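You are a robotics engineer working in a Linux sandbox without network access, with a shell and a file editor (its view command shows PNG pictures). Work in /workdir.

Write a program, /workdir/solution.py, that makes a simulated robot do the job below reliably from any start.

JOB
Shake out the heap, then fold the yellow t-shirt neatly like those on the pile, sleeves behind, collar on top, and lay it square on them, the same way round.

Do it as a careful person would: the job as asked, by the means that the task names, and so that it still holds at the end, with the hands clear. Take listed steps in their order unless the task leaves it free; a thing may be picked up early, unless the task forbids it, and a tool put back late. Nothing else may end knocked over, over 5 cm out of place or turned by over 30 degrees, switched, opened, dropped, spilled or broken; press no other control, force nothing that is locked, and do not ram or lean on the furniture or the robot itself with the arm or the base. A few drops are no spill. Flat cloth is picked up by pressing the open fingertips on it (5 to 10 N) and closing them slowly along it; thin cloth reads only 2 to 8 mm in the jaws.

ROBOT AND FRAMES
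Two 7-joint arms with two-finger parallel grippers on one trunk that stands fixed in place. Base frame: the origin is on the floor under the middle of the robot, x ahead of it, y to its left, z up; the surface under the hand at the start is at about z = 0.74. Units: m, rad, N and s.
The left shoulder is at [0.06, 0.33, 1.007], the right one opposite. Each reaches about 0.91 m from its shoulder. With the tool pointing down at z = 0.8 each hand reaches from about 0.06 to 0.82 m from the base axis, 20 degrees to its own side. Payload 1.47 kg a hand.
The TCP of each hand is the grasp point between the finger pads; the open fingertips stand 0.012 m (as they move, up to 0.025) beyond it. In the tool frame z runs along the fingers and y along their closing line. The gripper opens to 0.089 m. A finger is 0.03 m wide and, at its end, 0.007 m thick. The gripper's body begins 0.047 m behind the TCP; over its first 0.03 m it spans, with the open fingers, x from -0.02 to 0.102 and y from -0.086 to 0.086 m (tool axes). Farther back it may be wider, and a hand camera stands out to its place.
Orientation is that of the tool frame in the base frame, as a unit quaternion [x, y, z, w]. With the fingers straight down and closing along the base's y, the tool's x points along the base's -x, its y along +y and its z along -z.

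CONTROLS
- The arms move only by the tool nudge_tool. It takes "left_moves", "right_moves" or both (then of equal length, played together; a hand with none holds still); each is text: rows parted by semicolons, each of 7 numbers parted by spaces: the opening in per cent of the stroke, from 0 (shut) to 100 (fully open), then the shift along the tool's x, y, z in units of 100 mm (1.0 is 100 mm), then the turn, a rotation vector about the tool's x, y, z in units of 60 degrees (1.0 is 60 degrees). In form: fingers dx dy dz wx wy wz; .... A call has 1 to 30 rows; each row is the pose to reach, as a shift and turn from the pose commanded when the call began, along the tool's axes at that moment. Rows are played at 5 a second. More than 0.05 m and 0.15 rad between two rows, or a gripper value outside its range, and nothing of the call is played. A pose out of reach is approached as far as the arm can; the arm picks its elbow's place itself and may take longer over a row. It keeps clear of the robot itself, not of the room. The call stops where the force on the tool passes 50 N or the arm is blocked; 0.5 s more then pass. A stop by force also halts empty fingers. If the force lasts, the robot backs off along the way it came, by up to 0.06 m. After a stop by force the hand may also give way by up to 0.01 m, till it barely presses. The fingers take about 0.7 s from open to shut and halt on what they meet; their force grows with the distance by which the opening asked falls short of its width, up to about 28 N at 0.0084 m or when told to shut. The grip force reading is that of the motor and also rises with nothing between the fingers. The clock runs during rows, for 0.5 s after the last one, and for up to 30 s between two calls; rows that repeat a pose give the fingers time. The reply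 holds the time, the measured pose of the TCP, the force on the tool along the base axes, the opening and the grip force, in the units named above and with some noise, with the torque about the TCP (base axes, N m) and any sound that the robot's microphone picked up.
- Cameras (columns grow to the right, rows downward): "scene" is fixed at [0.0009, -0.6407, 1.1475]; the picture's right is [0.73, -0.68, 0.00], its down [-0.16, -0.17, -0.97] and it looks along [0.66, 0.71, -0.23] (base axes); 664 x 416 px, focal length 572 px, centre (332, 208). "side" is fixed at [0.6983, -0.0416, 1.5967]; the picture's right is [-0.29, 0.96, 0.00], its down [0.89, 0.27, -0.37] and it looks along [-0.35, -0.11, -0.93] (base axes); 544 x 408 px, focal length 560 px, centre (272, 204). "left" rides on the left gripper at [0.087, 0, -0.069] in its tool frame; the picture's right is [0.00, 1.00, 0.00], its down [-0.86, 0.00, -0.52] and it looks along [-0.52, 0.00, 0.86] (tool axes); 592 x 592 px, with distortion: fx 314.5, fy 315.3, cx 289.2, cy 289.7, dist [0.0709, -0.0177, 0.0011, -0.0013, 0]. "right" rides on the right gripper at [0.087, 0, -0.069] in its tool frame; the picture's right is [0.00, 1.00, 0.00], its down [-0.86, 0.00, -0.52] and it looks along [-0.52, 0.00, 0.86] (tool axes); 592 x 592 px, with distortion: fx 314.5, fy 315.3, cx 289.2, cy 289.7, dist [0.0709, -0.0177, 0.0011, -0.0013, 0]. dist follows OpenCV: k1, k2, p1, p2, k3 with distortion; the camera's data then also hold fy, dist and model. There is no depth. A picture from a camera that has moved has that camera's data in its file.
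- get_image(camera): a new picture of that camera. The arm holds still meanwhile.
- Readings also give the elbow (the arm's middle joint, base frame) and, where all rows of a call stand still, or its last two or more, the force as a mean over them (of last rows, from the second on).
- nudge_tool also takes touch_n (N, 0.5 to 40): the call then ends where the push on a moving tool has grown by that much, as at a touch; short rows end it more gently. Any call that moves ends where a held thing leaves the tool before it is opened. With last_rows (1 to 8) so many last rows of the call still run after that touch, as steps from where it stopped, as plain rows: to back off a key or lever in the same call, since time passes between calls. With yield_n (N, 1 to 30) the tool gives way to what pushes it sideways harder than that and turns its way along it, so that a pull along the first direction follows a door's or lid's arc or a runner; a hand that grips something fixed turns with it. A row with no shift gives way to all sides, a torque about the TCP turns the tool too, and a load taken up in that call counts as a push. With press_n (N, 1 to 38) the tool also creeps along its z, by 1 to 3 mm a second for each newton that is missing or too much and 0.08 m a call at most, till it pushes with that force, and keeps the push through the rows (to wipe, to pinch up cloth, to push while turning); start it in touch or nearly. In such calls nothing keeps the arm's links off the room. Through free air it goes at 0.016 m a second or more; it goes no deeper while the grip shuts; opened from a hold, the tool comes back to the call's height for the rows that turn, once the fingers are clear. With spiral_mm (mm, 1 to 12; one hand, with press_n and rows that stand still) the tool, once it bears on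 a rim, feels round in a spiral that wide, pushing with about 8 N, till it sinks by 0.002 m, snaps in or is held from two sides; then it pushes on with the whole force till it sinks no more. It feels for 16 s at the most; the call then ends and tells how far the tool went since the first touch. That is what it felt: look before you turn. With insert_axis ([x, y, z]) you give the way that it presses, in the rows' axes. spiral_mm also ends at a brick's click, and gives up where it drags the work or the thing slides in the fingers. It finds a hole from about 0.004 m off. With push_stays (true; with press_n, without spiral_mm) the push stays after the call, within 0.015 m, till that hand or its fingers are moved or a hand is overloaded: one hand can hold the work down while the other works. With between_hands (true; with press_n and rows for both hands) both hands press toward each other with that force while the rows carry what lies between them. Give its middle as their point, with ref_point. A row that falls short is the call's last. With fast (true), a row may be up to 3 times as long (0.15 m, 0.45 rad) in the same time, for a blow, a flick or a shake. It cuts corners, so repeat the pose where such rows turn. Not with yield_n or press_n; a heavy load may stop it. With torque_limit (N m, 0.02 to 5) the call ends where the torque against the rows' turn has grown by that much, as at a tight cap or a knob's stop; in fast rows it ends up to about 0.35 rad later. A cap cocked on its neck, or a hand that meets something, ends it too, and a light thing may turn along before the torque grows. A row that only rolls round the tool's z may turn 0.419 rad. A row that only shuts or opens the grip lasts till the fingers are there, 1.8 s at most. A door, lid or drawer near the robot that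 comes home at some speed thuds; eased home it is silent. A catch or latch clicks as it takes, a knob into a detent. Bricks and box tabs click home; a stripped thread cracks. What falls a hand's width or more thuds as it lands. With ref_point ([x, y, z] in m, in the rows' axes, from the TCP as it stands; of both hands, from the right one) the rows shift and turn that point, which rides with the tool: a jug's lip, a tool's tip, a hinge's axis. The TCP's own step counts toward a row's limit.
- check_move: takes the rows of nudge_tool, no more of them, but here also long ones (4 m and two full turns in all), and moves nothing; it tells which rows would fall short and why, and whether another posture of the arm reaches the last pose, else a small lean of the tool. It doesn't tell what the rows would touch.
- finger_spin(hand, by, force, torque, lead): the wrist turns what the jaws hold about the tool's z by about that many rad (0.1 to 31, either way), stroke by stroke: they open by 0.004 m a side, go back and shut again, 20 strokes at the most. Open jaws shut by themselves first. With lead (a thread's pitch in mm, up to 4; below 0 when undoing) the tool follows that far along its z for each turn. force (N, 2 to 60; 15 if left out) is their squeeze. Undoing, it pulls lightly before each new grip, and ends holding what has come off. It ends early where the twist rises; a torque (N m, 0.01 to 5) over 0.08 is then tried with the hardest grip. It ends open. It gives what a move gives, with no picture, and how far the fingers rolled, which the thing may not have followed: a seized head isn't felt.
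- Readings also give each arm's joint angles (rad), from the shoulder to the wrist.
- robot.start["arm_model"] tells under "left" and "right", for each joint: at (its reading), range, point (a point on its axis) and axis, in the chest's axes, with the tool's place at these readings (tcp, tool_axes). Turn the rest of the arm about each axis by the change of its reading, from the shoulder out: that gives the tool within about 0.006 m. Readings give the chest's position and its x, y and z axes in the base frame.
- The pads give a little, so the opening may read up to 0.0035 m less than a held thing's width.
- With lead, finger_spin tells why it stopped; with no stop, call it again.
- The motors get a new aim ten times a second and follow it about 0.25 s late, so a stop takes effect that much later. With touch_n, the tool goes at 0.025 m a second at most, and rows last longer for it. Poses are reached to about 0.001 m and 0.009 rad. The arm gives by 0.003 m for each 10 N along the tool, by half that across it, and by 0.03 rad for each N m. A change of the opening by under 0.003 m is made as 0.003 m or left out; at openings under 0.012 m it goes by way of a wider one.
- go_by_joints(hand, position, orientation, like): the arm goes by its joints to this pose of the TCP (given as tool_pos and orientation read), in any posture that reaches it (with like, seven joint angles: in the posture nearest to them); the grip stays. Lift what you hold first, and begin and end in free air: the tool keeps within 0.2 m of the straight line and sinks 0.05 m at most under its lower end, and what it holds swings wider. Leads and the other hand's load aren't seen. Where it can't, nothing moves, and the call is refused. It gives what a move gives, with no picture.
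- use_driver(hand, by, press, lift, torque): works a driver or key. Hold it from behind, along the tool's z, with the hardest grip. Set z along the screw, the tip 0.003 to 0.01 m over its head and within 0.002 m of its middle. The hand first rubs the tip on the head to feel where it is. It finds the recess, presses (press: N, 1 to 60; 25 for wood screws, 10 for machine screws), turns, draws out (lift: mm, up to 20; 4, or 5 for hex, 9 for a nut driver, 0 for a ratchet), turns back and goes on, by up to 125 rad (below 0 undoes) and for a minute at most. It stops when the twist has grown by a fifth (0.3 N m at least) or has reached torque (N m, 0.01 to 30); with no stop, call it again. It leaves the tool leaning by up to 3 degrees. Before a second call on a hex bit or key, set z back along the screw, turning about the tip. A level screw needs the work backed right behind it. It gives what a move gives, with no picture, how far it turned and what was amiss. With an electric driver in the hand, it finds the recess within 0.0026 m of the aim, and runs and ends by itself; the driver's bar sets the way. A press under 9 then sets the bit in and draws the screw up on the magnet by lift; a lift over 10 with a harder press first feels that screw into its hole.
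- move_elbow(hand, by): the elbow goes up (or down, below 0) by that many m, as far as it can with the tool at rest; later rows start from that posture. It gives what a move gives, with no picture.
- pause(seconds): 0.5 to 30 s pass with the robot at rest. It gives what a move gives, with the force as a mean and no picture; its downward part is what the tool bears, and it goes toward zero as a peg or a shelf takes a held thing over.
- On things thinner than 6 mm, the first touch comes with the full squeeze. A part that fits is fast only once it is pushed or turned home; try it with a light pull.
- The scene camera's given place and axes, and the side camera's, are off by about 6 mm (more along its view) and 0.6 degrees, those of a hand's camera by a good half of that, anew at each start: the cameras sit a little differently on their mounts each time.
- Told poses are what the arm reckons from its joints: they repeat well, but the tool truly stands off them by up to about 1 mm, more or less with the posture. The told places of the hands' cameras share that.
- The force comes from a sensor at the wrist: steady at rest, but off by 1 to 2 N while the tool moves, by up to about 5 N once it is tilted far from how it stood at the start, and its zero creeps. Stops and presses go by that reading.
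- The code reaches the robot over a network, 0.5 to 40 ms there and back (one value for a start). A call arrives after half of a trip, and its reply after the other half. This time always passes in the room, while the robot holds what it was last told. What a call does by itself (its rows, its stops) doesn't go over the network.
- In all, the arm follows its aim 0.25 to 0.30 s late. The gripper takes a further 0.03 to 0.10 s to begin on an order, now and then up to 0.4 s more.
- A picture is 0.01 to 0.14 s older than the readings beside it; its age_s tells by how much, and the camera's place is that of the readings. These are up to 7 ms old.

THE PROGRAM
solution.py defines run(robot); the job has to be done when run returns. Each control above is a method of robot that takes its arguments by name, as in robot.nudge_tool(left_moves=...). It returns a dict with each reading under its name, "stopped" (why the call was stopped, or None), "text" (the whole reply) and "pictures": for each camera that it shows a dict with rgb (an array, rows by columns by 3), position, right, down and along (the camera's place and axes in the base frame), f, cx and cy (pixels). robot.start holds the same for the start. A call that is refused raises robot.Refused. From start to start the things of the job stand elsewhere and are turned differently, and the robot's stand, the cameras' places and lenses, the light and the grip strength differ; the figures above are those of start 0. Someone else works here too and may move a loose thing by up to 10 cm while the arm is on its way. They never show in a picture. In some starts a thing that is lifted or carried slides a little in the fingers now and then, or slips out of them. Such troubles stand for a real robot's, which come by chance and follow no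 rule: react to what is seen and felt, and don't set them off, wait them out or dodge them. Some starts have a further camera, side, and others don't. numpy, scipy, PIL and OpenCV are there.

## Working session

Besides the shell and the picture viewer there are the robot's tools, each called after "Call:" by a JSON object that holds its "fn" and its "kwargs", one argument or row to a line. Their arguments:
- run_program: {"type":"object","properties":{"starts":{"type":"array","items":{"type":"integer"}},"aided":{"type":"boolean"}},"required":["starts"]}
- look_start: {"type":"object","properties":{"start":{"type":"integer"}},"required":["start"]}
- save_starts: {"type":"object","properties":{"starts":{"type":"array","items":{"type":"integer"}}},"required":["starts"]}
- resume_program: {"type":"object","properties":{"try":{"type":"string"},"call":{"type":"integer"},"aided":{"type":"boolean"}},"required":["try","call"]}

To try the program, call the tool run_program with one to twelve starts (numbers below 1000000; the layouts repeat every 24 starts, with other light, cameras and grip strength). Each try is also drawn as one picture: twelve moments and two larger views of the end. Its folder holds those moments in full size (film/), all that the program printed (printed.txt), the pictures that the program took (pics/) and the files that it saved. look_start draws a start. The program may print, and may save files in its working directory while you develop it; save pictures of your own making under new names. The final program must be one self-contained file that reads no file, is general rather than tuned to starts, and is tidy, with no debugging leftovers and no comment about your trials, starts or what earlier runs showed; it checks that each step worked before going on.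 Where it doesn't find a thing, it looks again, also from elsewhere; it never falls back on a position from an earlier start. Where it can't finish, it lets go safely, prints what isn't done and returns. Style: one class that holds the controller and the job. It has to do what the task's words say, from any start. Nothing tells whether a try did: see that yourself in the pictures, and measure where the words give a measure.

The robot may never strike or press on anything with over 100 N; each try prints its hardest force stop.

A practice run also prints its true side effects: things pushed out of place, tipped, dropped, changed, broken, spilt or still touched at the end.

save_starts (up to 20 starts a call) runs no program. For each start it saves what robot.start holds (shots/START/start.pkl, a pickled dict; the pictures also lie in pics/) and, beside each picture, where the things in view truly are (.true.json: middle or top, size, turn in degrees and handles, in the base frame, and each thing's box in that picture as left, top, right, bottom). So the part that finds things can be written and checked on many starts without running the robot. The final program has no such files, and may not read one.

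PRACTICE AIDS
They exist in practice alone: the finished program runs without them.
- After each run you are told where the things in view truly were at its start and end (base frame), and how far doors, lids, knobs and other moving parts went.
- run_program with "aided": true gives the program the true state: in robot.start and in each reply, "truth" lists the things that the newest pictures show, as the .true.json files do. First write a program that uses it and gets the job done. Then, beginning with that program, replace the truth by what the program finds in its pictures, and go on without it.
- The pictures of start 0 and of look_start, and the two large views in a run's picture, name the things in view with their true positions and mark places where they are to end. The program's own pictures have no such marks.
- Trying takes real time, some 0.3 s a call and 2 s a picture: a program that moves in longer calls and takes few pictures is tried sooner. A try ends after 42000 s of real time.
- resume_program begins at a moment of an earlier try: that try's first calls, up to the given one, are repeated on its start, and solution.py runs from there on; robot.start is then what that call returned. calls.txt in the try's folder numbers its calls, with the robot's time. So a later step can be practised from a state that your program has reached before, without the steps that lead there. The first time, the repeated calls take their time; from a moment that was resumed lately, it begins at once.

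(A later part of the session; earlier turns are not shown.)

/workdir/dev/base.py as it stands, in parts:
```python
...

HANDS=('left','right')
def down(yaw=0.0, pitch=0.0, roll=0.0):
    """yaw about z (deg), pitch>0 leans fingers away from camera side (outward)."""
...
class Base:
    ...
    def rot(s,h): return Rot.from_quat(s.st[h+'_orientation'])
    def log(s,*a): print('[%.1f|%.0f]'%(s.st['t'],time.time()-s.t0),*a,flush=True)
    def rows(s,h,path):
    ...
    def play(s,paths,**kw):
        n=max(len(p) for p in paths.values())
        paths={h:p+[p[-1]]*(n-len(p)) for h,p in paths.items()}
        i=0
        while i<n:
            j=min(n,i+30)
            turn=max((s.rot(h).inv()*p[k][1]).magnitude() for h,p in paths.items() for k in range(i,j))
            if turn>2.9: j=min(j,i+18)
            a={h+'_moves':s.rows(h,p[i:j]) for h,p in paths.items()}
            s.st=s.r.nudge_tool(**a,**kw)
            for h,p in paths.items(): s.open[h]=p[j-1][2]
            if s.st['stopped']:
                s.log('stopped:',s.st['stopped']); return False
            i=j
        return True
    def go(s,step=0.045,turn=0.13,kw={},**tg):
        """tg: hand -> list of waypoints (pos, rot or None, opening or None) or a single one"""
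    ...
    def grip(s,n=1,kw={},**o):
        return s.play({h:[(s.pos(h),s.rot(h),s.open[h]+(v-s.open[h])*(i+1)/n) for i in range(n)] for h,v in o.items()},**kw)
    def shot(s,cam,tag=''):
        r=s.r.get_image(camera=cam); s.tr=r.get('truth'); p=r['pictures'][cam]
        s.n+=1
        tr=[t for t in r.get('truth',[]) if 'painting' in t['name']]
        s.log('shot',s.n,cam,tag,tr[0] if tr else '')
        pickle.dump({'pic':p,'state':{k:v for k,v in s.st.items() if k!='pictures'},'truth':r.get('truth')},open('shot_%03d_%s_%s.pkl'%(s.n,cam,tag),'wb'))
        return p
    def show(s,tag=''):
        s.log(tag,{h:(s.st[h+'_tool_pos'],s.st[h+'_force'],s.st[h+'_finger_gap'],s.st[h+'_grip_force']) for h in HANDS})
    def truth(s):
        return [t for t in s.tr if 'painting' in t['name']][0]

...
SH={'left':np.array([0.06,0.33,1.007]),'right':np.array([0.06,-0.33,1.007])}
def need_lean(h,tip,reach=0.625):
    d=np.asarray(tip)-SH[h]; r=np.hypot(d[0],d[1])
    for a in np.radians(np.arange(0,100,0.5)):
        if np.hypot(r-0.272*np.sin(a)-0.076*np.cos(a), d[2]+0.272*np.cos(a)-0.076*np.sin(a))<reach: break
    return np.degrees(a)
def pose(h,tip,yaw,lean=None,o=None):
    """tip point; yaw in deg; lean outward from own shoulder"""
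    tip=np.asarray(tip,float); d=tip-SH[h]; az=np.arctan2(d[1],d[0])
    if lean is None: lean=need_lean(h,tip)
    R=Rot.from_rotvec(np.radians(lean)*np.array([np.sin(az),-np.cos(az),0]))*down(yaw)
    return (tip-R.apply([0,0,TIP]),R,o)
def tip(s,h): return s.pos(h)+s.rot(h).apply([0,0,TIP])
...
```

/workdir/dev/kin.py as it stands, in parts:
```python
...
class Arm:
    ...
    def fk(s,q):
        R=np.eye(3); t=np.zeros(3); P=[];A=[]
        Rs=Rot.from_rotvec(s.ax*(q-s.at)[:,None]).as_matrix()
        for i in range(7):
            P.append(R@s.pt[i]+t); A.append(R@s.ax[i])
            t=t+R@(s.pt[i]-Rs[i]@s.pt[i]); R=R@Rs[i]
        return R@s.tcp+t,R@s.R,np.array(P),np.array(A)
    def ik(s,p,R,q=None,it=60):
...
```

View /workdir/v/m.png

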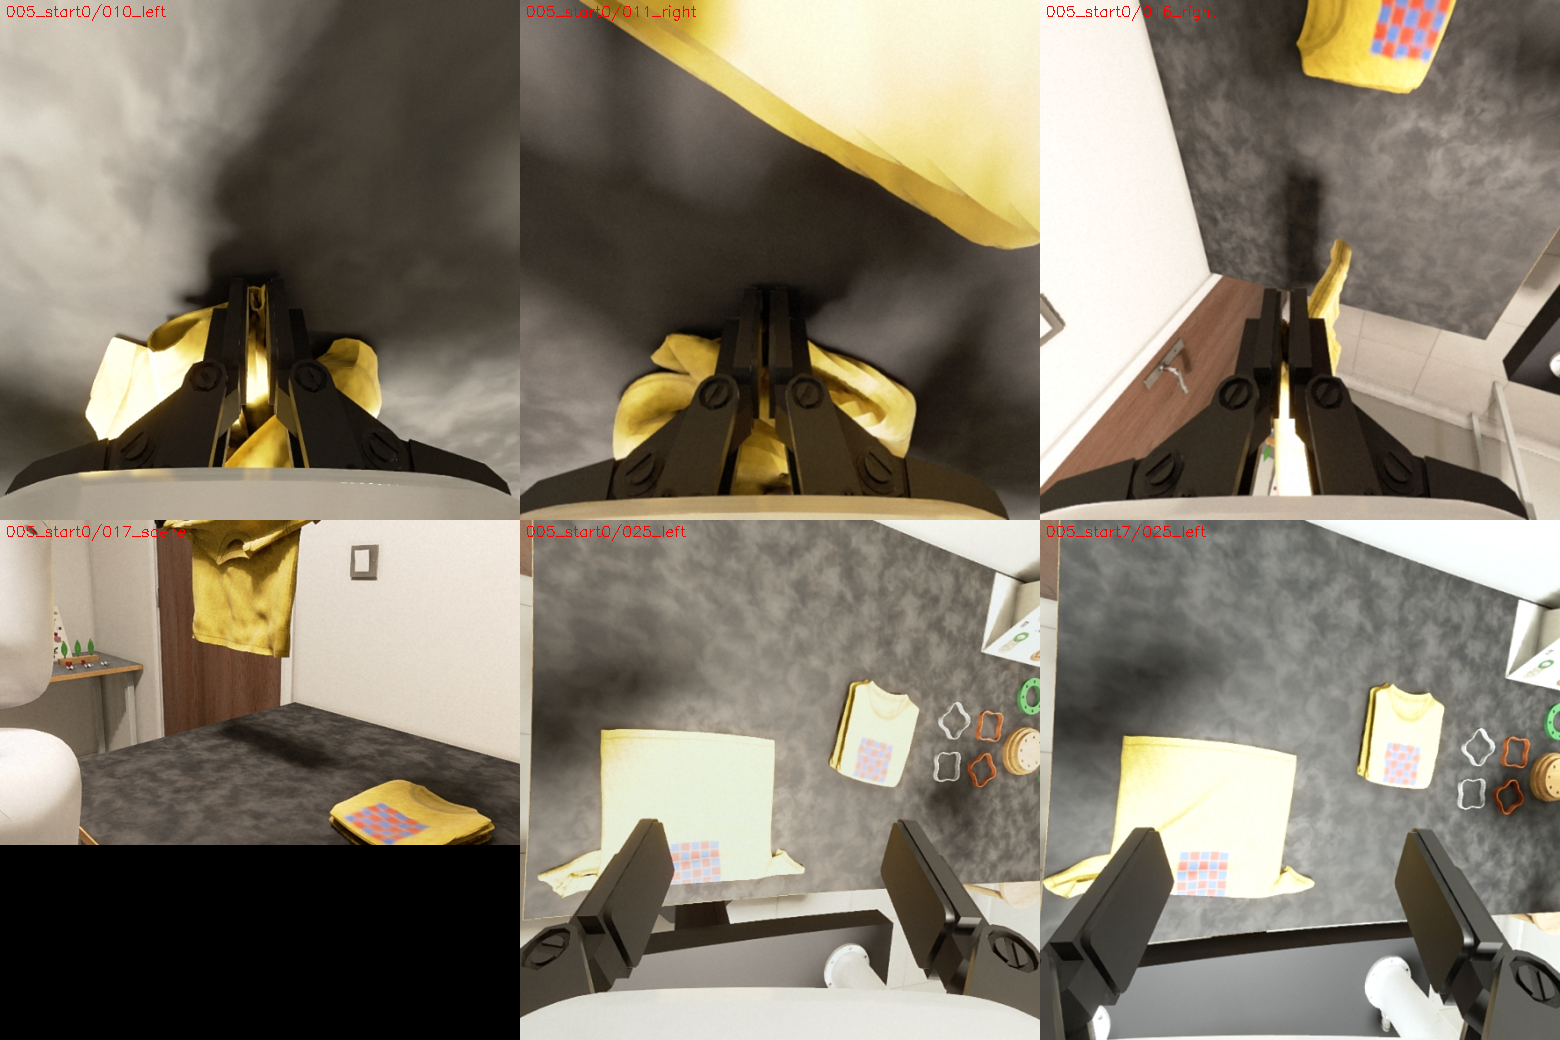

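```bash
cd /workdir; cat >> dev/base.py <<'E'

UP=np.array([0,0,1.0])
def azim(h,p): return np.degrees(np.arctan2(p[1]-SH[h][1],p[0]-SH[h][0]))
def cur_yaw(s,h):
    R=s.rot(h); z=R.apply([0,0,1.0]); ax=np.cross(z,-UP); n=np.linalg.norm(ax)
    if n>1e-6: R=Rot.from_rotvec(ax/n*np.arctan2(n,-z[2]))*R
    x=R.apply([1.0,0,0]); y=np.degrees(np.arctan2(-x[1],-x[0]))
    ref=azim(h,s.tip(h))+180+np.degrees(s.st[h+'_joint angles'][6])
    return y+360*np.round((ref-y)/360)
Base.yaw=cur_yaw
def fit(h,p,yaw):
    a=azim(h,p); return a+(yaw-a)%360
def travel(s,kw={},step=0.045,turn=0.13,**tg):
    """waypoints (tip,yaw,lean,open); yaw unwrapped so that yaw-azimuth lies in 0..360"""
    tg={h:(v if isinstance(v,list) else [v]) for h,v in tg.items()}
    out={h:[] for h in tg}; cur={}
    for h in tg:
        z=s.rot(h).apply([0,0,1.0]); cur[h]=(s.tip(h),s.yaw(h),np.degrees(np.arccos(np.clip(-z[2],-1,1))),s.open[h])
    for k in range(max(map(len,tg.values()))):
        nxt={}
        for h,v in tg.items():
            w=tuple(v[min(k,len(v)-1)])+(None,)*3; p=np.array(w[0],float)
            nxt[h]=(p,cur[h][1] if w[1] is None else fit(h,p,w[1]),need_lean(h,p) if w[2] is None else w[2],cur[h][3] if w[3] is None else w[3])
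        n=max(max(1,int(np.ceil(np.linalg.norm(nxt[h][0]-cur[h][0])/step)),int(np.ceil(np.radians(np.hypot(nxt[h][1]-cur[h][1],nxt[h][2]-cur[h][2]))/turn))) for h in tg)
        for h in tg:
            for i in range(1,n+1):
                p,y,l,o=[a+(b-a)*i/n for a,b in zip(cur[h],nxt[h])]
                out[h].append(pose(h,p,y,max(l,need_lean(h,p,0.635)),o))
        cur=nxt
    return s.go(step=step*1.09,turn=turn*1.13,kw=kw,**out)
Base.travel=travel
def pinch(s,n=2,force=7,**P):
    """P: hand -> (point,yaw,opening)"""
    s.travel(**{h:[(np.array([*p[:2],0.79]),y,None,o),(np.array([*p[:2],0.745]),y)] for h,(p,y,o) in P.items()})
    s.grip(n=5,kw=dict(press_n=force),**{h:v[2] for h,v in P.items()}); s.show('pressed')
    s.grip(n=n,kw=dict(press_n=force),**{h:0 for h in P}); s.show('shut')
Base.pinch=pinch
def brief(s):
    t=s.truth(); return (t['own_corners'],t['neck'],t['lies_open'],t['top_z'])
E
python3 - <<'E'
s=open('/workdir/dev/base.py').read()
s=s.replace("tag,tr[0] if tr else '')","tag,brief(s) if tr else '')")
open('/workdir/dev/base.py','w').write(s)
E
cat > dev/e3.py <<'E'
def run(robot):
    s=Base(robot); w0=time.time()
    t=s.truth(); c=np.array(t['centre']); oc=np.array(t['own_corners'])
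    pile=[q for q in s.tr if 'folded' in q['name']][0]['centre']
    yc=pile[1]+0.385
    var=int(round(abs(pile[0])*1000+abs(pile[1])*1000))%3; s.log('variant',var,'wall',w0)
    A,B=oc[2].copy(),oc[3].copy(); u=(A-B); u[2]=0; u/=np.linalg.norm(u)
    B-=u*0.018; A+=u*0.002
    ang=np.degrees(np.arctan2(u[1],u[0]))
    yl=ang+180; yr=ang
    s.travel(left=(A+UP*0.15+u*0.03,yl,None,45),right=(B+UP*0.15-u*0.03,yr,None,45),step=0.12,turn=0.38,kw=dict(fast=True))
    s.pinch(left=(A,yl,45),right=(B,yr,45))
    H=1.15
    def seq(w,pts): return dict(left=[([x,yc+w,z],270) for x,z in pts],right=[([x,yc-w,z],90) for x,z in pts])
    s.travel(left=[(A+UP*0.1,yl),([0.6,yc+0.2,H],270)],right=[(B+UP*0.1,yr),([0.6,yc-0.2,H],90)]); s.show('up')
    s.travel(**seq(0.28,[(0.6,H)]),step=0.005,kw=dict(touch_n=3)); s.show('taut')
    w=np.linalg.norm(s.tip('left')-s.tip('right'))/2-0.01; s.log('half',w)
    s.travel(**seq(w,[(0.6,H),(0.6,H-0.08),(0.6,H),(0.6,H-0.08),(0.6,H),(0.6,H)]),step=0.13,turn=0.38,kw=dict(fast=True)); s.show('shaken')
    s.travel(**seq(w,[(0.7,H-0.03),(0.7,1.0),(0.55,0.87),(0.42,0.79),(0.33,0.765)])); s.show('laid')
    s.grip(left=45,right=45)
    s.travel(left=[([0.33,yc+w+0.02,0.85],270),([0.36,yc,1.17],210,25,100)],right=[([0.33,yc-w-0.02,0.85],90),([0.35,yc-0.35,1.0],120)],step=0.12,turn=0.38,kw=dict(fast=True)); s.show('view')
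    s.shot('left','flat1')
    oc=np.array(s.truth()['own_corners']); A,B=oc[1].copy(),oc[0].copy()
    u=(A-B); u[2]=0; u/=np.linalg.norm(u); n=np.array([u[1],-u[0],0]); ang=np.degrees(np.arctan2(u[1],u[0]))
    inset=[0.010,0.018,0.003][var]
    A+=-u*0.008-n*inset; B+=u*0.008-n*inset; w=np.linalg.norm((A-B)[:2])/2+0.002
    yl=ang+180; yr=ang
    s.travel(left=(A+UP*0.12,yl,None,45),right=(B+UP*0.12,yr,None,45),step=0.12,turn=0.38,kw=dict(fast=True))
    s.pinch(left=(A,yl,45),right=(B,yr,45))
    H=1.28
    s.travel(**seq(w,[(0.58,0.85),(0.5,1.1),(0.6,H)])); s.show('up')
    s.shot('scene','hang'); s.shot('side','hang')
    s.travel(**seq(w,[(0.6,H),(0.6,H-0.06),(0.6,H),(0.6,H-0.06),(0.6,H),(0.6,H)]),step=0.13,turn=0.38,kw=dict(fast=True)); s.show('shaken')
    s.shot('scene','hang2')
    xf=min(0.8,0.06+np.sqrt(0.85**2-(yc-w+0.33)**2))
    s.travel(**seq(w,[(xf,1.23),(xf,1.16),(xf-0.17,0.97),(0.42,0.81),(0.34,0.77),(0.29,0.755)])); s.show('laid')
    s.grip(left=30,right=30)
    s.travel(left=[([0.28,yc+w,0.85],270),([0.36,yc,1.2],210,25,100)],right=[([0.28,yc-w,0.85],90),([0.35,yc-0.35,1.0],120)],step=0.12,turn=0.38,kw=dict(fast=True)); s.show('view')
    s.shot('left','flat2'); s.shot('side','flat2')
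    print('.'*1500); print('wall',time.time()-w0)
E
cat dev/base.py dev/e3.py > solution.py
```

```text
(no output)
```

Call:
{"fn": "run_program", "kwargs": {
  "starts": [0,1,4,8,10,12],
  "aided": true
}}

```text
start 0: the program crashed; ended at 8 s after 7 calls; force stops 0; side effects: none; picture: runs/006_start0/film.png
truly, at the start (base frame, m): yellow painting t-shirt middle [0.581, -0.052, 0.772], its own corners (two of the hem, then the upper outer ends) [[0.66, -0.063, 0.741], [0.587, -0.057, 0.741], [0.551, 0.054, 0.741], [0.621, -0.138, 0.741]], the middle of its top edge [0.503, -0.015, 0.745], 21% lying open; folded yellow t-shirt middle [0.646, -0.321, 0.771], turned -99.0 degrees; folded yellow t-shirt middle [0.656, -0.324, 0.75], turned -101.0 degrees; white wavy ring middle [0.59, -0.567, 0.745], turned -38.0 degrees; white wavy ring middle [0.71, -0.567, 0.745], turned -83.0 degrees; orange wavy ring middle [0.59, -0.692, 0.745], turned -97.0 degrees
truly, at the end (base frame, m): yellow painting t-shirt middle [0.581, -0.052, 0.772], its own corners (two of the hem, then the upper outer ends) [[0.66, -0.063, 0.741], [0.587, -0.057, 0.741], [0.551, 0.054, 0.741], [0.621, -0.138, 0.741]], the middle of its top edge [0.503, -0.015, 0.745], 21% lying open; folded yellow t-shirt middle [0.646, -0.321, 0.771], turned -99.0 degrees; folded yellow t-shirt middle [0.656, -0.324, 0.75], turned -101.0 degrees
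[0.0|0] variant 1 wall 1798638290.004142
[3.5|6] short left 0.231 [0.4655 0.0815 0.9824] [0.55  0.056 0.77 ]
[3.5|6] short right 0.243 [ 0.5483 -0.2764  0.9647] [ 0.627 -0.155  0.77 ]
[5.0|9] pressed {'left': ([0.4659, 0.0813, 0.9666], [-0.1, 0.0, 0.1], 0.0403, 0.0), 'right': ([0.5471, -0.2765, 0.9504], [0.3, 0.1, 0.6], 0.0403, 0.1)}
[6.3|11] shut {'left': ([0.4658, 0.0815, 0.9649], [0.0, 0.0, 0.3], 0.0, 22.5), 'right': ([0.5473, -0.2764, 0.9478], [0.2, 0.0, 0.5], 0.0, 20.1)}
[7.1|13] short left 0.311 [0.4708 0.0803 0.9597] [0.6   0.264 1.174]
[7.1|13] short right 0.271 [ 0.5472 -0.2763  0.9479] [ 0.598 -0.137  1.174]
[7.1|13] up {'left': ([0.4708, 0.0803, 0.9597], [0.1, 0.0, 0.3], 0.0, 22.4), 'right': ([0.5472, -0.2763, 0.9479], [0.2, 0.0, 0.3], 0.0, 20.0)}
Traceback (most recent call last):
  File "solution.py", line 143, in run
    s.travel(**seq(0.28,[(0.6,H)]),step=0.005,kw=dict(touch_n=3)); s.show('taut')
    ~~~~~~~~^^^^^^^^^^^^^^^^^^^^^^^^^^^^^^^^^^^^^^^^^^^^^^^^^^^^^
  File "solution.py", line 118, in travel
    return s.go(step=step*1.09,turn=turn*1.13,kw=kw,**out)
           ~~~~^^^^^^^^^^^^^^^^^^^^^^^^^^^^^^^^^^^^^^^^^^^
  File "solution.py", line 55, in go
    ok=s.play(paths,**kw)
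  File "solution.py", line 33, in play
    s.st=s.r.nudge_tool(**a,**kw)
         ~~~~~~~~~~~~~~^^^^^^^^^^
Refused: row 1 steps farther than a row can; nothing moved

start 1: the program crashed; ended at 9 s after 7 calls; force stops 0; side effects: none; picture: runs/006_start1/film.png
truly, at the start (base frame, m): yellow painting t-shirt middle [0.463, 0.067, 0.772], its own corners (two of the hem, then the upper outer ends) [[0.542, 0.062, 0.741], [0.469, 0.063, 0.741], [0.426, 0.172, 0.741], [0.508, -0.016, 0.741]], the middle of its top edge [0.382, 0.1, 0.745], 21% lying open; folded yellow t-shirt middle [0.613, -0.133, 0.771], turned -107.0 degrees; folded yellow t-shirt middle [0.623, -0.132, 0.75], turned -109.0 degrees; white wavy ring middle [0.54, -0.367, 0.745], turned -38.0 degrees
truly, at the end (base frame, m): yellow painting t-shirt middle [0.463, 0.067, 0.772], its own corners (two of the hem, then the upper outer ends) [[0.542, 0.062, 0.741], [0.469, 0.063, 0.741], [0.426, 0.172, 0.741], [0.508, -0.016, 0.741]], the middle of its top edge [0.382, 0.1, 0.745], 21% lying open; folded yellow t-shirt middle [0.613, -0.133, 0.771], turned -107.0 degrees; folded yellow t-shirt middle [0.623, -0.132, 0.75], turned -109.0 degrees; white wavy ring middle [0.54, -0.367, 0.745], turned -38.0 degrees; white wavy ring middle [0.66, -0.367, 0.745], turned -83.0 degrees
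[0.0|0] variant 2 wall 1798638288.4282975
[4.2|8] short left 0.144 [0.4187 0.2123 0.9083] [0.425 0.174 0.77 ]
[4.2|8] short right 0.198 [ 0.4793 -0.0708  0.9609] [ 0.515 -0.032  0.77 ]
[5.8|11] pressed {'left': ([0.4187, 0.2129, 0.8944], [0.3, -0.2, 0.4], 0.0399, 0.0), 'right': ([0.4786, -0.0716, 0.9469], [0.1, 0.0, 0.0], 0.0397, 0.1)}
[7.2|14] shut {'left': ([0.4188, 0.2127, 0.8923], [0.2, -0.1, -0.1], 0.0, 22.4), 'right': ([0.4787, -0.0713, 0.9434], [0.3, 0.0, 0.0], 0.0, 23.4)}
[8.0|16] short left 0.42 [0.4198 0.2046 0.8868] [0.599 0.452 1.174]
[8.0|16] short right 0.282 [ 0.4788 -0.0715  0.9438] [0.593 0.047 1.173]
[8.0|16] up {'left': ([0.4198, 0.2046, 0.8868], [0.2, -0.2, 0.5], 0.0, 22.7), 'right': ([0.4788, -0.0715, 0.9438], [0.1, -0.1, 0.1], 0.0, 22.8)}
Traceback (most recent call last):
  File "solution.py", line 143, in run
    s.travel(**seq(0.28,[(0.6,H)]),step=0.005,kw=dict(touch_n=3)); s.show('taut')
    ~~~~~~~~^^^^^^^^^^^^^^^^^^^^^^^^^^^^^^^^^^^^^^^^^^^^^^^^^^^^^
  File "solution.py", line 118, in travel
    return s.go(step=step*1.09,turn=turn*1.13,kw=kw,**out)
           ~~~~^^^^^^^^^^^^^^^^^^^^^^^^^^^^^^^^^^^^^^^^^^^
  File "solution.py", line 55, in go
    ok=s.play(paths,**kw)
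  File "solution.py", line 33, in play
    s.st=s.r.nudge_tool(**a,**kw)
         ~~~~~~~~~~~~~~^^^^^^^^^^
Refused: row 1 steps farther than a row can; nothing moved

start 4: the program crashed; ended at 9 s after 7 calls; force stops 0; side effects: none; picture: runs/006_start4/film.png
truly, at the start (base frame, m): yellow painting t-shirt middle [0.56, 0.101, 0.772], its own corners (two of the hem, then the upper outer ends) [[0.639, 0.108, 0.741], [0.567, 0.097, 0.741], [0.508, 0.198, 0.741], [0.618, 0.026, 0.741]], the middle of its top edge [0.476, 0.121, 0.745], 21% lying open; folded yellow t-shirt middle [0.505, -0.189, 0.771], turned -89.0 degrees; folded yellow t-shirt middle [0.515, -0.185, 0.75], turned -92.0 degrees; white wavy ring middle [0.54, -0.417, 0.745], turned -38.0 degrees
truly, at the end (base frame, m): yellow painting t-shirt middle [0.56, 0.101, 0.772], its own corners (two of the hem, then the upper outer ends) [[0.639, 0.108, 0.741], [0.567, 0.097, 0.741], [0.508, 0.198, 0.741], [0.618, 0.026, 0.741]], the middle of its top edge [0.476, 0.121, 0.745], 21% lying open; folded yellow t-shirt middle [0.505, -0.189, 0.771], turned -89.0 degrees; folded yellow t-shirt middle [0.515, -0.185, 0.75], turned -92.0 degrees
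[0.0|0] variant 1 wall 1798638290.0466444
[3.9|8] short left 0.195 [0.4727 0.2277 0.9596] [0.507 0.2   0.77 ]
[3.9|8] short right 0.255 [ 0.5431 -0.0889  0.9883] [0.628 0.011 0.77 ]
[5.5|10] pressed {'left': ([0.4725, 0.2272, 0.9441], [0.1, -0.1, 0.3], 0.0403, 0.1), 'right': ([0.5433, -0.0901, 0.9732], [-0.3, -0.1, 0.1], 0.04, 0.1)}
[6.9|13] shut {'left': ([0.4729, 0.2273, 0.9427], [0.3, -0.6, 0.3], 0.0, 21.3), 'right': ([0.5433, -0.09, 0.9701], [-0.3, -0.1, 0.5], 0.0, 21.3)}
[7.8|15] short left 0.318 [0.4743 0.2257 0.9377] [0.6   0.396 1.174]
[7.8|15] short right 0.226 [ 0.5432 -0.0899  0.9703] [ 0.595 -0.007  1.174]
[7.8|15] up {'left': ([0.4743, 0.2257, 0.9377], [0.1, -0.3, 0.0], 0.0, 21.8), 'right': ([0.5432, -0.0899, 0.9703], [-0.2, -0.1, 0.2], 0.0, 21.5)}
Traceback (most recent call last):
  File "solution.py", line 143, in run
    s.travel(**seq(0.28,[(0.6,H)]),step=0.005,kw=dict(touch_n=3)); s.show('taut')
    ~~~~~~~~^^^^^^^^^^^^^^^^^^^^^^^^^^^^^^^^^^^^^^^^^^^^^^^^^^^^^
  File "solution.py", line 118, in travel
    return s.go(step=step*1.09,turn=turn*1.13,kw=kw,**out)
           ~~~~^^^^^^^^^^^^^^^^^^^^^^^^^^^^^^^^^^^^^^^^^^^
  File "solution.py", line 55, in go
    ok=s.play(paths,**kw)
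  File "solution.py", line 33, in play
    s.st=s.r.nudge_tool(**a,**kw)
         ~~~~~~~~~~~~~~^^^^^^^^^^
Refused: row 1 steps farther than a row can; nothing moved

start 8: the program crashed; ended at 8 s after 7 calls; force stops 0; side effects: none; picture: runs/006_start8/film.png
truly, at the start (base frame, m): yellow painting t-shirt middle [0.565, 0.36, 0.772], its own corners (two of the hem, then the upper outer ends) [[0.643, 0.376, 0.741], [0.572, 0.357, 0.741], [0.502, 0.45, 0.741], [0.631, 0.291, 0.741]], the middle of its top edge [0.479, 0.37, 0.745], 20% lying open; folded yellow t-shirt middle [0.538, 0.064, 0.771], turned -69.0 degrees; folded yellow t-shirt middle [0.546, 0.073, 0.75], turned -72.0 degrees; white wavy ring middle [0.59, -0.167, 0.745], turned -38.0 degrees
truly, at the end (base frame, m): yellow painting t-shirt middle [0.565, 0.36, 0.772], its own corners (two of the hem, then the upper outer ends) [[0.643, 0.376, 0.741], [0.572, 0.357, 0.741], [0.502, 0.45, 0.741], [0.631, 0.291, 0.741]], the middle of its top edge [0.479, 0.37, 0.745], 20% lying open; folded yellow t-shirt middle [0.538, 0.064, 0.771], turned -69.0 degrees; folded yellow t-shirt middle [0.546, 0.073, 0.75], turned -72.0 degrees; white wavy ring middle [0.59, -0.167, 0.745], turned -38.0 degrees
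[0.0|0] variant 2 wall 1798638290.071499
[3.4|8] short left 0.162 [0.4736 0.4695 0.9282] [0.501 0.452 0.77 ]
[3.4|8] short right 0.249 [0.5411 0.1647 0.9733] [0.632 0.267 0.765]
[5.0|11] pressed {'left': ([0.4738, 0.4693, 0.9132], [0.0, -0.1, 0.0], 0.0403, 0.1), 'right': ([0.5445, 0.1675, 0.959], [0.1, -0.2, 0.3], 0.0399, 0.0)}
[6.4|13] shut {'left': ([0.4732, 0.4698, 0.9118], [0.2, 0.2, -0.1], 0.0, 20.0), 'right': ([0.5452, 0.1684, 0.9559], [0.0, -0.3, 0.1], 0.0, 21.7)}
[7.2|15] short left 0.343 [0.4769 0.4667 0.906 ] [0.595 0.646 1.174]
[7.2|15] short right 0.227 [0.5453 0.1684 0.956 ] [0.589 0.237 1.168]
[7.2|15] up {'left': ([0.4769, 0.4667, 0.906], [0.1, -0.1, 0.2], 0.0, 21.1), 'right': ([0.5453, 0.1684, 0.956], [0.0, -0.1, 0.1], 0.0, 21.9)}
Traceback (most recent call last):
  File "solution.py", line 143, in run
    s.travel(**seq(0.28,[(0.6,H)]),step=0.005,kw=dict(touch_n=3)); s.show('taut')
    ~~~~~~~~^^^^^^^^^^^^^^^^^^^^^^^^^^^^^^^^^^^^^^^^^^^^^^^^^^^^^
  File "solution.py", line 118, in travel
    return s.go(step=step*1.09,turn=turn*1.13,kw=kw,**out)
           ~~~~^^^^^^^^^^^^^^^^^^^^^^^^^^^^^^^^^^^^^^^^^^^
  File "solution.py", line 55, in go
    ok=s.play(paths,**kw)
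  File "solution.py", line 33, in play
    s.st=s.r.nudge_tool(**a,**kw)
         ~~~~~~~~~~~~~~^^^^^^^^^^
Refused: row 1 steps farther than a row can; nothing moved

start 10: the program crashed; ended at 8 s after 7 calls; force stops 0; side effects: none; picture: runs/006_start10/film.png
truly, at the start (base frame, m): yellow painting t-shirt middle [0.463, 0.297, 0.772], its own corners (two of the hem, then the upper outer ends) [[0.54, 0.278, 0.741], [0.469, 0.292, 0.741], [0.446, 0.406, 0.741], [0.493, 0.207, 0.741]], the middle of its top edge [0.39, 0.344, 0.745], 20% lying open; folded yellow t-shirt middle [0.602, 0.001, 0.771], turned -100.0 degrees; folded yellow t-shirt middle [0.612, -0.002, 0.75], turned -102.0 degrees; white wavy ring middle [0.54, -0.218, 0.745], turned -38.0 degrees; white wavy ring middle [0.66, -0.217, 0.745], turned -83.0 degrees
truly, at the end (base frame, m): yellow painting t-shirt middle [0.463, 0.297, 0.772], its own corners (two of the hem, then the upper outer ends) [[0.54, 0.278, 0.741], [0.469, 0.292, 0.741], [0.446, 0.406, 0.741], [0.493, 0.207, 0.741]], the middle of its top edge [0.39, 0.344, 0.745], 20% lying open; folded yellow t-shirt middle [0.602, 0.001, 0.771], turned -100.0 degrees; folded yellow t-shirt middle [0.612, -0.002, 0.75], turned -102.0 degrees; white wavy ring middle [0.54, -0.218, 0.745], turned -38.0 degrees; white wavy ring middle [0.66, -0.217, 0.745], turned -83.0 degrees
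[0.0|0] variant 0 wall 1798638289.909186
[3.0|6] short left 0.144 [0.4374 0.4371 0.9101] [0.446 0.408 0.77 ]
[3.0|6] short right 0.2 [0.4919 0.1188 0.9561] [0.497 0.189 0.77 ]
[4.5|8] pressed {'left': ([0.4374, 0.4369, 0.8951], [0.3, -0.5, -0.1], 0.0397, 0.0), 'right': ([0.4923, 0.1186, 0.9408], [0.0, 0.0, 0.2], 0.04, 0.1)}
[5.9|11] shut {'left': ([0.4374, 0.4373, 0.8914], [0.1, -0.1, -0.1], 0.0, 23.3), 'right': ([0.4924, 0.1186, 0.9375], [0.1, 0.0, -0.2], 0.0, 22.9)}
[6.7|13] short left 0.364 [0.4397 0.429  0.8847] [0.597 0.584 1.174]
[6.7|13] short right 0.261 [0.4918 0.1201 0.9353] [0.59  0.177 1.17 ]
[6.7|13] up {'left': ([0.4397, 0.429, 0.8847], [-0.5, -0.8, -0.2], 0.0, 22.4), 'right': ([0.4918, 0.1201, 0.9353], [-0.1, 0.0, 0.1], 0.0, 23.1)}
Traceback (most recent call last):
  File "solution.py", line 143, in run
    s.travel(**seq(0.28,[(0.6,H)]),step=0.005,kw=dict(touch_n=3)); s.show('taut')
    ~~~~~~~~^^^^^^^^^^^^^^^^^^^^^^^^^^^^^^^^^^^^^^^^^^^^^^^^^^^^^
  File "solution.py", line 118, in travel
    return s.go(step=step*1.09,turn=turn*1.13,kw=kw,**out)
           ~~~~^^^^^^^^^^^^^^^^^^^^^^^^^^^^^^^^^^^^^^^^^^^
  File "solution.py", line 55, in go
    ok=s.play(paths,**kw)
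  File "solution.py", line 33, in play
    s.st=s.r.nudge_tool(**a,**kw)
         ~~~~~~~~~~~~~~^^^^^^^^^^
Refused: row 1 steps farther than a row can; nothing moved

start 12: the program crashed; ended at 3 s after 3 calls; force stops 0; side effects: none; picture: runs/006_start12/film.png
truly, at the start (base frame, m): yellow painting t-shirt middle [0.63, -0.202, 0.772], its own corners (two of the hem, then the upper outer ends) [[0.706, -0.224, 0.741], [0.635, -0.207, 0.741], [0.617, -0.092, 0.741], [0.656, -0.293, 0.741]], the middle of its top edge [0.559, -0.152, 0.745], 20% lying open; folded yellow t-shirt middle [0.642, -0.446, 0.771], turned -73.0 degrees; folded yellow t-shirt middle [0.651, -0.435, 0.75], turned -75.0 degrees; white wavy ring middle [0.59, -0.667, 0.745], turned -38.0 degrees; white wavy ring middle [0.71, -0.667, 0.745], turned -83.0 degrees
truly, at the end (base frame, m): yellow painting t-shirt middle [0.63, -0.202, 0.772], its own corners (two of the hem, then the upper outer ends) [[0.706, -0.224, 0.741], [0.635, -0.207, 0.741], [0.617, -0.092, 0.741], [0.656, -0.293, 0.741]], the middle of its top edge [0.559, -0.152, 0.745], 20% lying open; folded yellow t-shirt middle [0.642, -0.446, 0.771], turned -73.0 degrees; folded yellow t-shirt middle [0.651, -0.435, 0.75], turned -75.0 degrees; white wavy ring middle [0.59, -0.667, 0.745], turned -38.0 degrees; white wavy ring middle [0.71, -0.667, 0.745], turned -83.0 degrees; orange wavy ring middle [0.59, -0.792, 0.745], turned -97.0 degrees
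[0.0|0] variant 2 wall 1798638290.0449955
Traceback (most recent call last):
  File "solution.py", line 139, in run
    s.pinch(left=(A,yl,45),right=(B,yr,45))
    ~~~~~~~^^^^^^^^^^^^^^^^^^^^^^^^^^^^^^^^
  File "solution.py", line 122, in pinch
    s.travel(**{h:[(np.array([*p[:2],0.79]),y,None,o),(np.array([*p[:2],0.745]),y)] for h,(p,y,o) in P.items()})
    ~~~~~~~~^^^^^^^^^^^^^^^^^^^^^^^^^^^^^^^^^^^^^^^^^^^^^^^^^^^^^^^^^^^^^^^^^^^^^^^^^^^^^^^^^^^^^^^^^^^^^^^^^^^^
  File "solution.py", line 118, in travel
    return s.go(step=step*1.09,turn=turn*1.13,kw=kw,**out)
           ~~~~^^^^^^^^^^^^^^^^^^^^^^^^^^^^^^^^^^^^^^^^^^^
  File "solution.py", line 55, in go
    ok=s.play(paths,**kw)
  File "solution.py", line 33, in play
    s.st=s.r.nudge_tool(**a,**kw)
         ~~~~~~~~~~~~~~^^^^^^^^^^
Refused: row 1 steps farther than a row can; nothing moved
```

```bash
cd /workdir; grep -E "wall|short|stopped|flat2" runs/006*/printed.txt | cut -c1-250
```

```text
runs/006_start0/printed.txt:[0.0|0] variant 1 wall 1798638290.004142
runs/006_start0/printed.txt:[3.5|6] short left 0.231 [0.4655 0.0815 0.9824] [0.55  0.056 0.77 ]
runs/006_start0/printed.txt:[3.5|6] short right 0.243 [ 0.5483 -0.2764  0.9647] [ 0.627 -0.155  0.77 ]
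runs/006_start0/printed.txt:[7.1|13] short left 0.311 [0.4708 0.0803 0.9597] [0.6   0.264 1.174]
runs/006_start0/printed.txt:[7.1|13] short right 0.271 [ 0.5472 -0.2763  0.9479] [ 0.598 -0.137  1.174]
runs/006_start1/printed.txt:[0.0|0] variant 2 wall 1798638288.4282975
runs/006_start1/printed.txt:[4.2|8] short left 0.144 [0.4187 0.2123 0.9083] [0.425 0.174 0.77 ]
runs/006_start1/printed.txt:[4.2|8] short right 0.198 [ 0.4793 -0.0708  0.9609] [ 0.515 -0.032  0.77 ]
runs/006_start1/printed.txt:[8.0|16] short left 0.42 [0.4198 0.2046 0.8868] [0.599 0.452 1.174]
runs/006_start1/printed.txt:[8.0|16] short right 0.282 [ 0.4788 -0.0715  0.9438] [0.593 0.047 1.173]
runs/006_start10/printed.txt:[0.0|0] variant 0 wall 1798638289.909186
runs/006_start10/printed.txt:[3.0|6] short left 0.144 [0.4374 0.4371 0.9101] [0.446 0.408 0.77 ]
runs/006_start10/printed.txt:[3.0|6] short right 0.2 [0.4919 0.1188 0.9561] [0.497 0.189 0.77 ]
runs/006_start10/printed.txt:[6.7|13] short left 0.364 [0.4397 0.429  0.8847] [0.597 0.584 1.174]
runs/006_start10/printed.txt:[6.7|13] short right 0.261 [0.4918 0.1201 0.9353] [0.59  0.177 1.17 ]
runs/006_start12/printed.txt:[0.0|0] variant 2 wall 1798638290.0449955
runs/006_start4/printed.txt:[0.0|0] variant 1 wall 1798638290.0466444
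runs/006_start4/printed.txt:[3.9|8] short left 0.195 [0.4727 0.2277 0.9596] [0.507 0.2   0.77 ]
runs/006_start4/printed.txt:[3.9|8] short right 0.255 [ 0.5431 -0.0889  0.9883] [0.628 0.011 0.77 ]
runs/006_start4/printed.txt:[7.8|15] short left 0.318 [0.4743 0.2257 0.9377] [0.6   0.396 1.174]
runs/006_start4/printed.txt:[7.8|15] short right 0.226 [ 0.5432 -0.0899  0.9703] [ 0.595 -0.007  1.174]
runs/006_start8/printed.txt:[0.0|0] variant 2 wall 1798638290.071499
runs/006_start8/printed.txt:[3.4|8] short left 0.162 [0.4736 0.4695 0.9282] [0.501 0.452 0.77 ]
runs/006_start8/printed.txt:[3.4|8] short right 0.249 [0.5411 0.1647 0.9733] [0.632 0.267 0.765]
runs/006_start8/printed.txt:[7.2|15] short left 0.343 [0.4769 0.4667 0.906 ] [0.595 0.646 1.174]
runs/006_start8/printed.txt:[7.2|15] short right 0.227 [0.5453 0.1684 0.956 ] [0.589 0.237 1.168]
```

```bash
cd /workdir; python3 - <<'E'
s=open('/workdir/dev/base.py').read()
s=s.replace("def log(s,*a): print('[%.1f|%.0f]'%(s.st['t'],time.time()-s.t0),*a,flush=True)","def log(s,*a): print('[%.1f|%.0f]'%(s.st['t'],time.time()-s.t0),*a,flush=True,file=LOG)")
s=s.replace("HANDS=('left','right')","HANDS=('left','right')\nLOG=open('log.txt','a')")
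s=s.replace("""            if s.st['stopped']:""","""            for l in s.st['text'].split('\\n'):
                if not l.startswith(('left_','right_','t:','chest','left joints','right joints')): s.log('   >',l)
                if 'out of reach' in l or 'short by' in l:
                    s.log(s.st['text']); raise RuntimeError(l)
            if s.st['stopped']:""")
s+='''
def run(robot):
    try: main(robot)
    except Exception as e:
        import traceback; traceback.print_exc(file=LOG); print('ERR',repr(e)[:300])
    LOG.flush()
'''
open('/workdir/dev/base.py','w').write(s)
s=open('/workdir/dev/e3.py').read().replace('def run(','def main(').replace("print('.'*1500); ","")
open('/workdir/dev/e3.py','w').write(s)
E
cat dev/base.py dev/e3.py > solution.py
```

```text
(no output)
```

Call:
{"fn": "run_program", "kwargs": {
  "starts": [0],
  "aided": true
}}

```text
start 0: the program ran to its end; ended at 2 s after 1 calls; force stops 0; side effects: none; picture: runs/007_start0/film.png
truly, at the start (base frame, m): yellow painting t-shirt middle [0.581, -0.052, 0.772], its own corners (two of the hem, then the upper outer ends) [[0.66, -0.063, 0.741], [0.587, -0.057, 0.741], [0.551, 0.054, 0.741], [0.621, -0.138, 0.741]], the middle of its top edge [0.503, -0.015, 0.745], 21% lying open; folded yellow t-shirt middle [0.646, -0.321, 0.771], turned -99.0 degrees; folded yellow t-shirt middle [0.656, -0.324, 0.75], turned -101.0 degrees; white wavy ring middle [0.59, -0.567, 0.745], turned -38.0 degrees; white wavy ring middle [0.71, -0.567, 0.745], turned -83.0 degrees; orange wavy ring middle [0.59, -0.692, 0.745], turned -97.0 degrees
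truly, at the end (base frame, m): yellow painting t-shirt middle [0.581, -0.052, 0.772], its own corners (two of the hem, then the upper outer ends) [[0.66, -0.063, 0.741], [0.587, -0.057, 0.741], [0.551, 0.054, 0.741], [0.621, -0.138, 0.741]], the middle of its top edge [0.503, -0.015, 0.745], 21% lying open; folded yellow t-shirt middle [0.646, -0.321, 0.771], turned -99.0 degrees; folded yellow t-shirt middle [0.656, -0.324, 0.75], turned -101.0 degrees
ERR RuntimeError('right hand out of reach, approached as far as the arm can: row 7 (row 7: joint 7 at its end (1 is at the shoulder); short by 0.009 m and 0.07 rad)')
```

```bash
cd /workdir; cat runs/007*/log.txt | cut -c1-300
```

```text
[0.0|0] variant 1 wall 1798638355.3233538
[2.2|4]    > right hand out of reach, approached as far as the arm can: row 7 (row 7: joint 7 at its end (1 is at the shoulder); short by 0.009 m and 0.07 rad)
[2.2|4] t: 2.2
left_tool_pos: [0.4621, 0.0836, 0.9909]
left_orientation: [0.954, -0.299, -0.001, 0.0]
left_force: [0.2, -0.1, -0.1]
left_torque: [0.02, 0.03, 0.0]
left_finger_gap: 0.0644
left_grip_force: 0.0
left_joint angles: [0.463, -0.007, 0.087, 1.979, 0.0, 1.171, -0.058]
left_elbow: [0.1029, 0.304, 1.2999]
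right_tool_pos: [0.5477, -0.2767, 0.9654]
right_orientation: [-0.429, 0.903, 0.001, 0.0]
right_force: [0.2, -0.1, 0.2]
right_torque: [0.02, 0.04, -0.01]
right_finger_gap: 0.0644
right_grip_force: 0.1
right_joint angles: [2.269, -1.644, -0.976, 1.836, -1.477, 2.161, -3.058]
right_elbow: [0.2828, -0.5279, 1.015]
right hand out of reach, approached as far as the arm can: row 7 (row 7: joint 7 at its end (1 is at the shoulder); short by 0.009 m and 0.07 rad)
left joints allow a turn about the tool's z of: [2.967, -2.967]
right joints allow a turn about the tool's z of: [6.283, 0.0]
chest position: [0.0001, -0.0, 1.0069]
chest axes: [[1.0, 0.0001, 0.0], [-0.0001, 1.0, 0.0], [0.0, 0.0, 1.0]]
Traceback (most recent call last):
  File "solution.py", line 135, in run
    try: main(robot)
         ~~~~^^^^^^^
  File "solution.py", line 149, in main
    s.travel(left=(A+UP*0.15+u*0.03,yl,None,45),right=(B+UP*0.15-u*0.03,yr,None,45),step=0.12,turn=0.38,kw=dict(fast=True))
    ~~~~~~~~^^^^^^^^^^^^^^^^^^^^^^^^^^^^^^^^^^^^^^^^^^^^^^^^^^^^^^^^^^^^^^^^^^^^^^^^^^^^^^^^^^^^^^^^^^^^^^^^^^^^^^^^^^^^^^^
  File "solution.py", line 123, in travel
    return s.go(step=step*1.09,turn=turn*1.13,kw=kw,**out)
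           ~~~~^^^^^^^^^^^^^^^^^^^^^^^^^^^^^^^^^^^^^^^^^^^
  File "solution.py", line 60, in go
    ok=s.play(paths,**kw)
  File "solution.py", line 39, in play
    s.log(s.st['text']); raise RuntimeError(l)
                         ^^^^^^^^^^^^^^^^^^^^^
RuntimeError: right hand out of reach, approached as far as the arm can: row 7 (row 7: joint 7 at its end (1 is at the shoulder); short by 0.009 m and 0.07 rad)
```

```bash
cd /workdir; sed -i "s/ref=azim(h,s.tip(h))+180+np.degrees(s.st\[h+'_joint angles'\]\[6\])/ref=azim(h,s.tip(h))+180+(1 if h=='left' else -1)*np.degrees(s.st[h+'_joint angles'][6])/" dev/base.py
cat > dev/mock.py <<'E'
import numpy as np, pickle, json, glob, sys
from scipy.spatial.transform import Rotation as Rot
from kin import Arm
def segdist(a,b,c,d):
    t=np.linspace(0,1,12)[:,None]; return np.linalg.norm((a+(b-a)*t)[:,None]-(c+(d-c)*t)[None],axis=2).min()
class Mock:
    class Refused(Exception): pass
    def __init__(s,n,truth=None,pics=None):
        s.start=pickle.load(open(f'/workdir/shots/{n}/start.pkl','rb'))
        th={}
        for f in sorted(glob.glob(f'/workdir/shots/{n}/pics/*.true.json')):
            for t in json.load(open(f))['things']: th[(t['name'],tuple(t['centre']))]=t
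        s.start['truth']=list(th.values()); s.truth=truth; s.pics=pics
        s.arm={h:Arm(h,s.start) for h in('left','right')}; s.q={h:s.arm[h].at.copy() for h in s.arm}
        s.t=0; s.gap={h:0.089 for h in s.arm}; s.nshot=0; s.minclear=9; s.calls=0; s.note=[]
    def state(s,text=''):
        d={'t':s.t,'stopped':None,'text':text or 't:','pictures':{}}
        for h,a in s.arm.items():
            x,R,P,A=a.fk(s.q[h]); d[h+'_tool_pos']=list(x); d[h+'_orientation']=list(Rot.from_matrix(R).as_quat())
            d[h+'_force']=[0,0,0]; d[h+'_finger_gap']=max(s.gap[h],0.004); d[h+'_grip_force']=20*(s.gap[h]<0.003); d[h+'_joint angles']=list(s.q[h]); d[h+'_elbow']=list(P[3])
        return d
    def caps(s,h):
        x,R,P,A=s.arm[h].fk(s.q[h]); T=lambda v:x+R@np.array(v)
        return [(P[0]-[0,0,0.27],P[0],0.065),(P[0],P[3],0.06),(P[3],P[5],0.055),(P[5],P[6],0.05),(P[6],T([0,0,-0.08]),0.045),
                (T([0,-0.06,-0.05]),T([0,0.06,-0.05]),0.025),(T([0,0,-0.1]),T([0.087,0,-0.07]),0.02),(T([0,0,-0.05]),T([0,0,0.02]),0.018)]
    def nudge_tool(s,left_moves=None,right_moves=None,fast=False,**kw):
        s.calls+=1
        mv={h:np.array([[float(v) for v in r.split()] for r in m.split(';')]) for h,m in(('left',left_moves),('right',right_moves)) if m}
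        n=len(next(iter(mv.values()))); assert n<=30 and all(len(m)==n for m in mv.values())
        k=3 if fast else 1; P0={h:s.arm[h].fk(s.q[h])[:2] for h in mv}
        for h,m in mv.items():
            assert m[:,0].min()>=0 and m[:,0].max()<=100
            d=np.linalg.norm(np.diff(np.r_[np.zeros((1,3)),m[:,1:4]*0.1],axis=0),axis=1)
            r=Rot.from_rotvec(np.r_[np.zeros((1,3)),m[:,4:]*np.pi/3]); a=(r[:-1].inv()*r[1:]).magnitude()
            if d.max()>0.05*k or a.max()>0.15*k: raise s.Refused('step %.3f %.3f'%(d.max(),a.max()))
        for i in range(n):
            for h,m in mv.items():
                x,R=P0[h]; p=x+R@m[i,1:4]*0.1; Rr=R@Rot.from_rotvec(m[i,4:]*np.pi/3).as_matrix()
                q,e=s.arm[h].ik(p,Rr,s.q[h]); s.q[h]=q; s.gap[h]=m[i,0]*0.00089
                if e>0.004 or abs(q[6])>3.05:
                    return s.state('%s hand out of reach row %d e=%.3f q=%s p=%s'%(h,i,e,q.round(2),p.round(3)))
            c=min(segdist(a,b,c,d)-r1-r2 for a,b,r1 in s.caps('left') for c,d,r2 in s.caps('right'))
            if c<0.02: s.note.append((s.calls,round(c,3)))
            s.minclear=min(s.minclear,c)
            s.t+=0.2
        s.t+=0.5
        return s.state()
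    def pause(s,seconds): s.t+=seconds; return s.state()
    def get_image(s,camera):
        s.nshot+=1
        return {'pictures':{camera:{}},'truth':s.truth(s) if s.truth else s.start['truth']}
E
cat > dev/t3.py <<'E'
import os,sys; from mock import *
os.makedirs('/tmp/mock',exist_ok=True); os.chdir('/tmp/mock')
g={}; exec(open('/workdir/solution.py').read(),g)
for n in [0,1,4,8,10,12]:
    def tr(m):
        yc=[q for q in m.start['truth'] if 'folded' in q['name']][0]['centre'][1]+0.385
        return [dict(name='painting',own_corners=[[0.6,yc-0.158,0.74],[0.59,yc+0.158,0.74]],neck=0,lies_open=0,top_z=0)]
    m=Mock(n,tr); g['run'](m); print(n,round(m.t),round(m.minclear,3),m.note[:3])
E
cat dev/base.py dev/e3.py > solution.py; cd dev; python3 t3.py
```

```text
wall 0.48325204849243164
0 39 0.109 []
wall 0.4951620101928711
1 40 0.125 []
wall 0.5002708435058594
4 40 0.116 []
wall 0.4919421672821045
8 38 -0.002 [(19, np.float64(0.012)), (19, np.float64(-0.002))]
wall 0.48021507263183594
10 38 0.097 []
wall 0.49323081970214844
12 39 0.125 []
```

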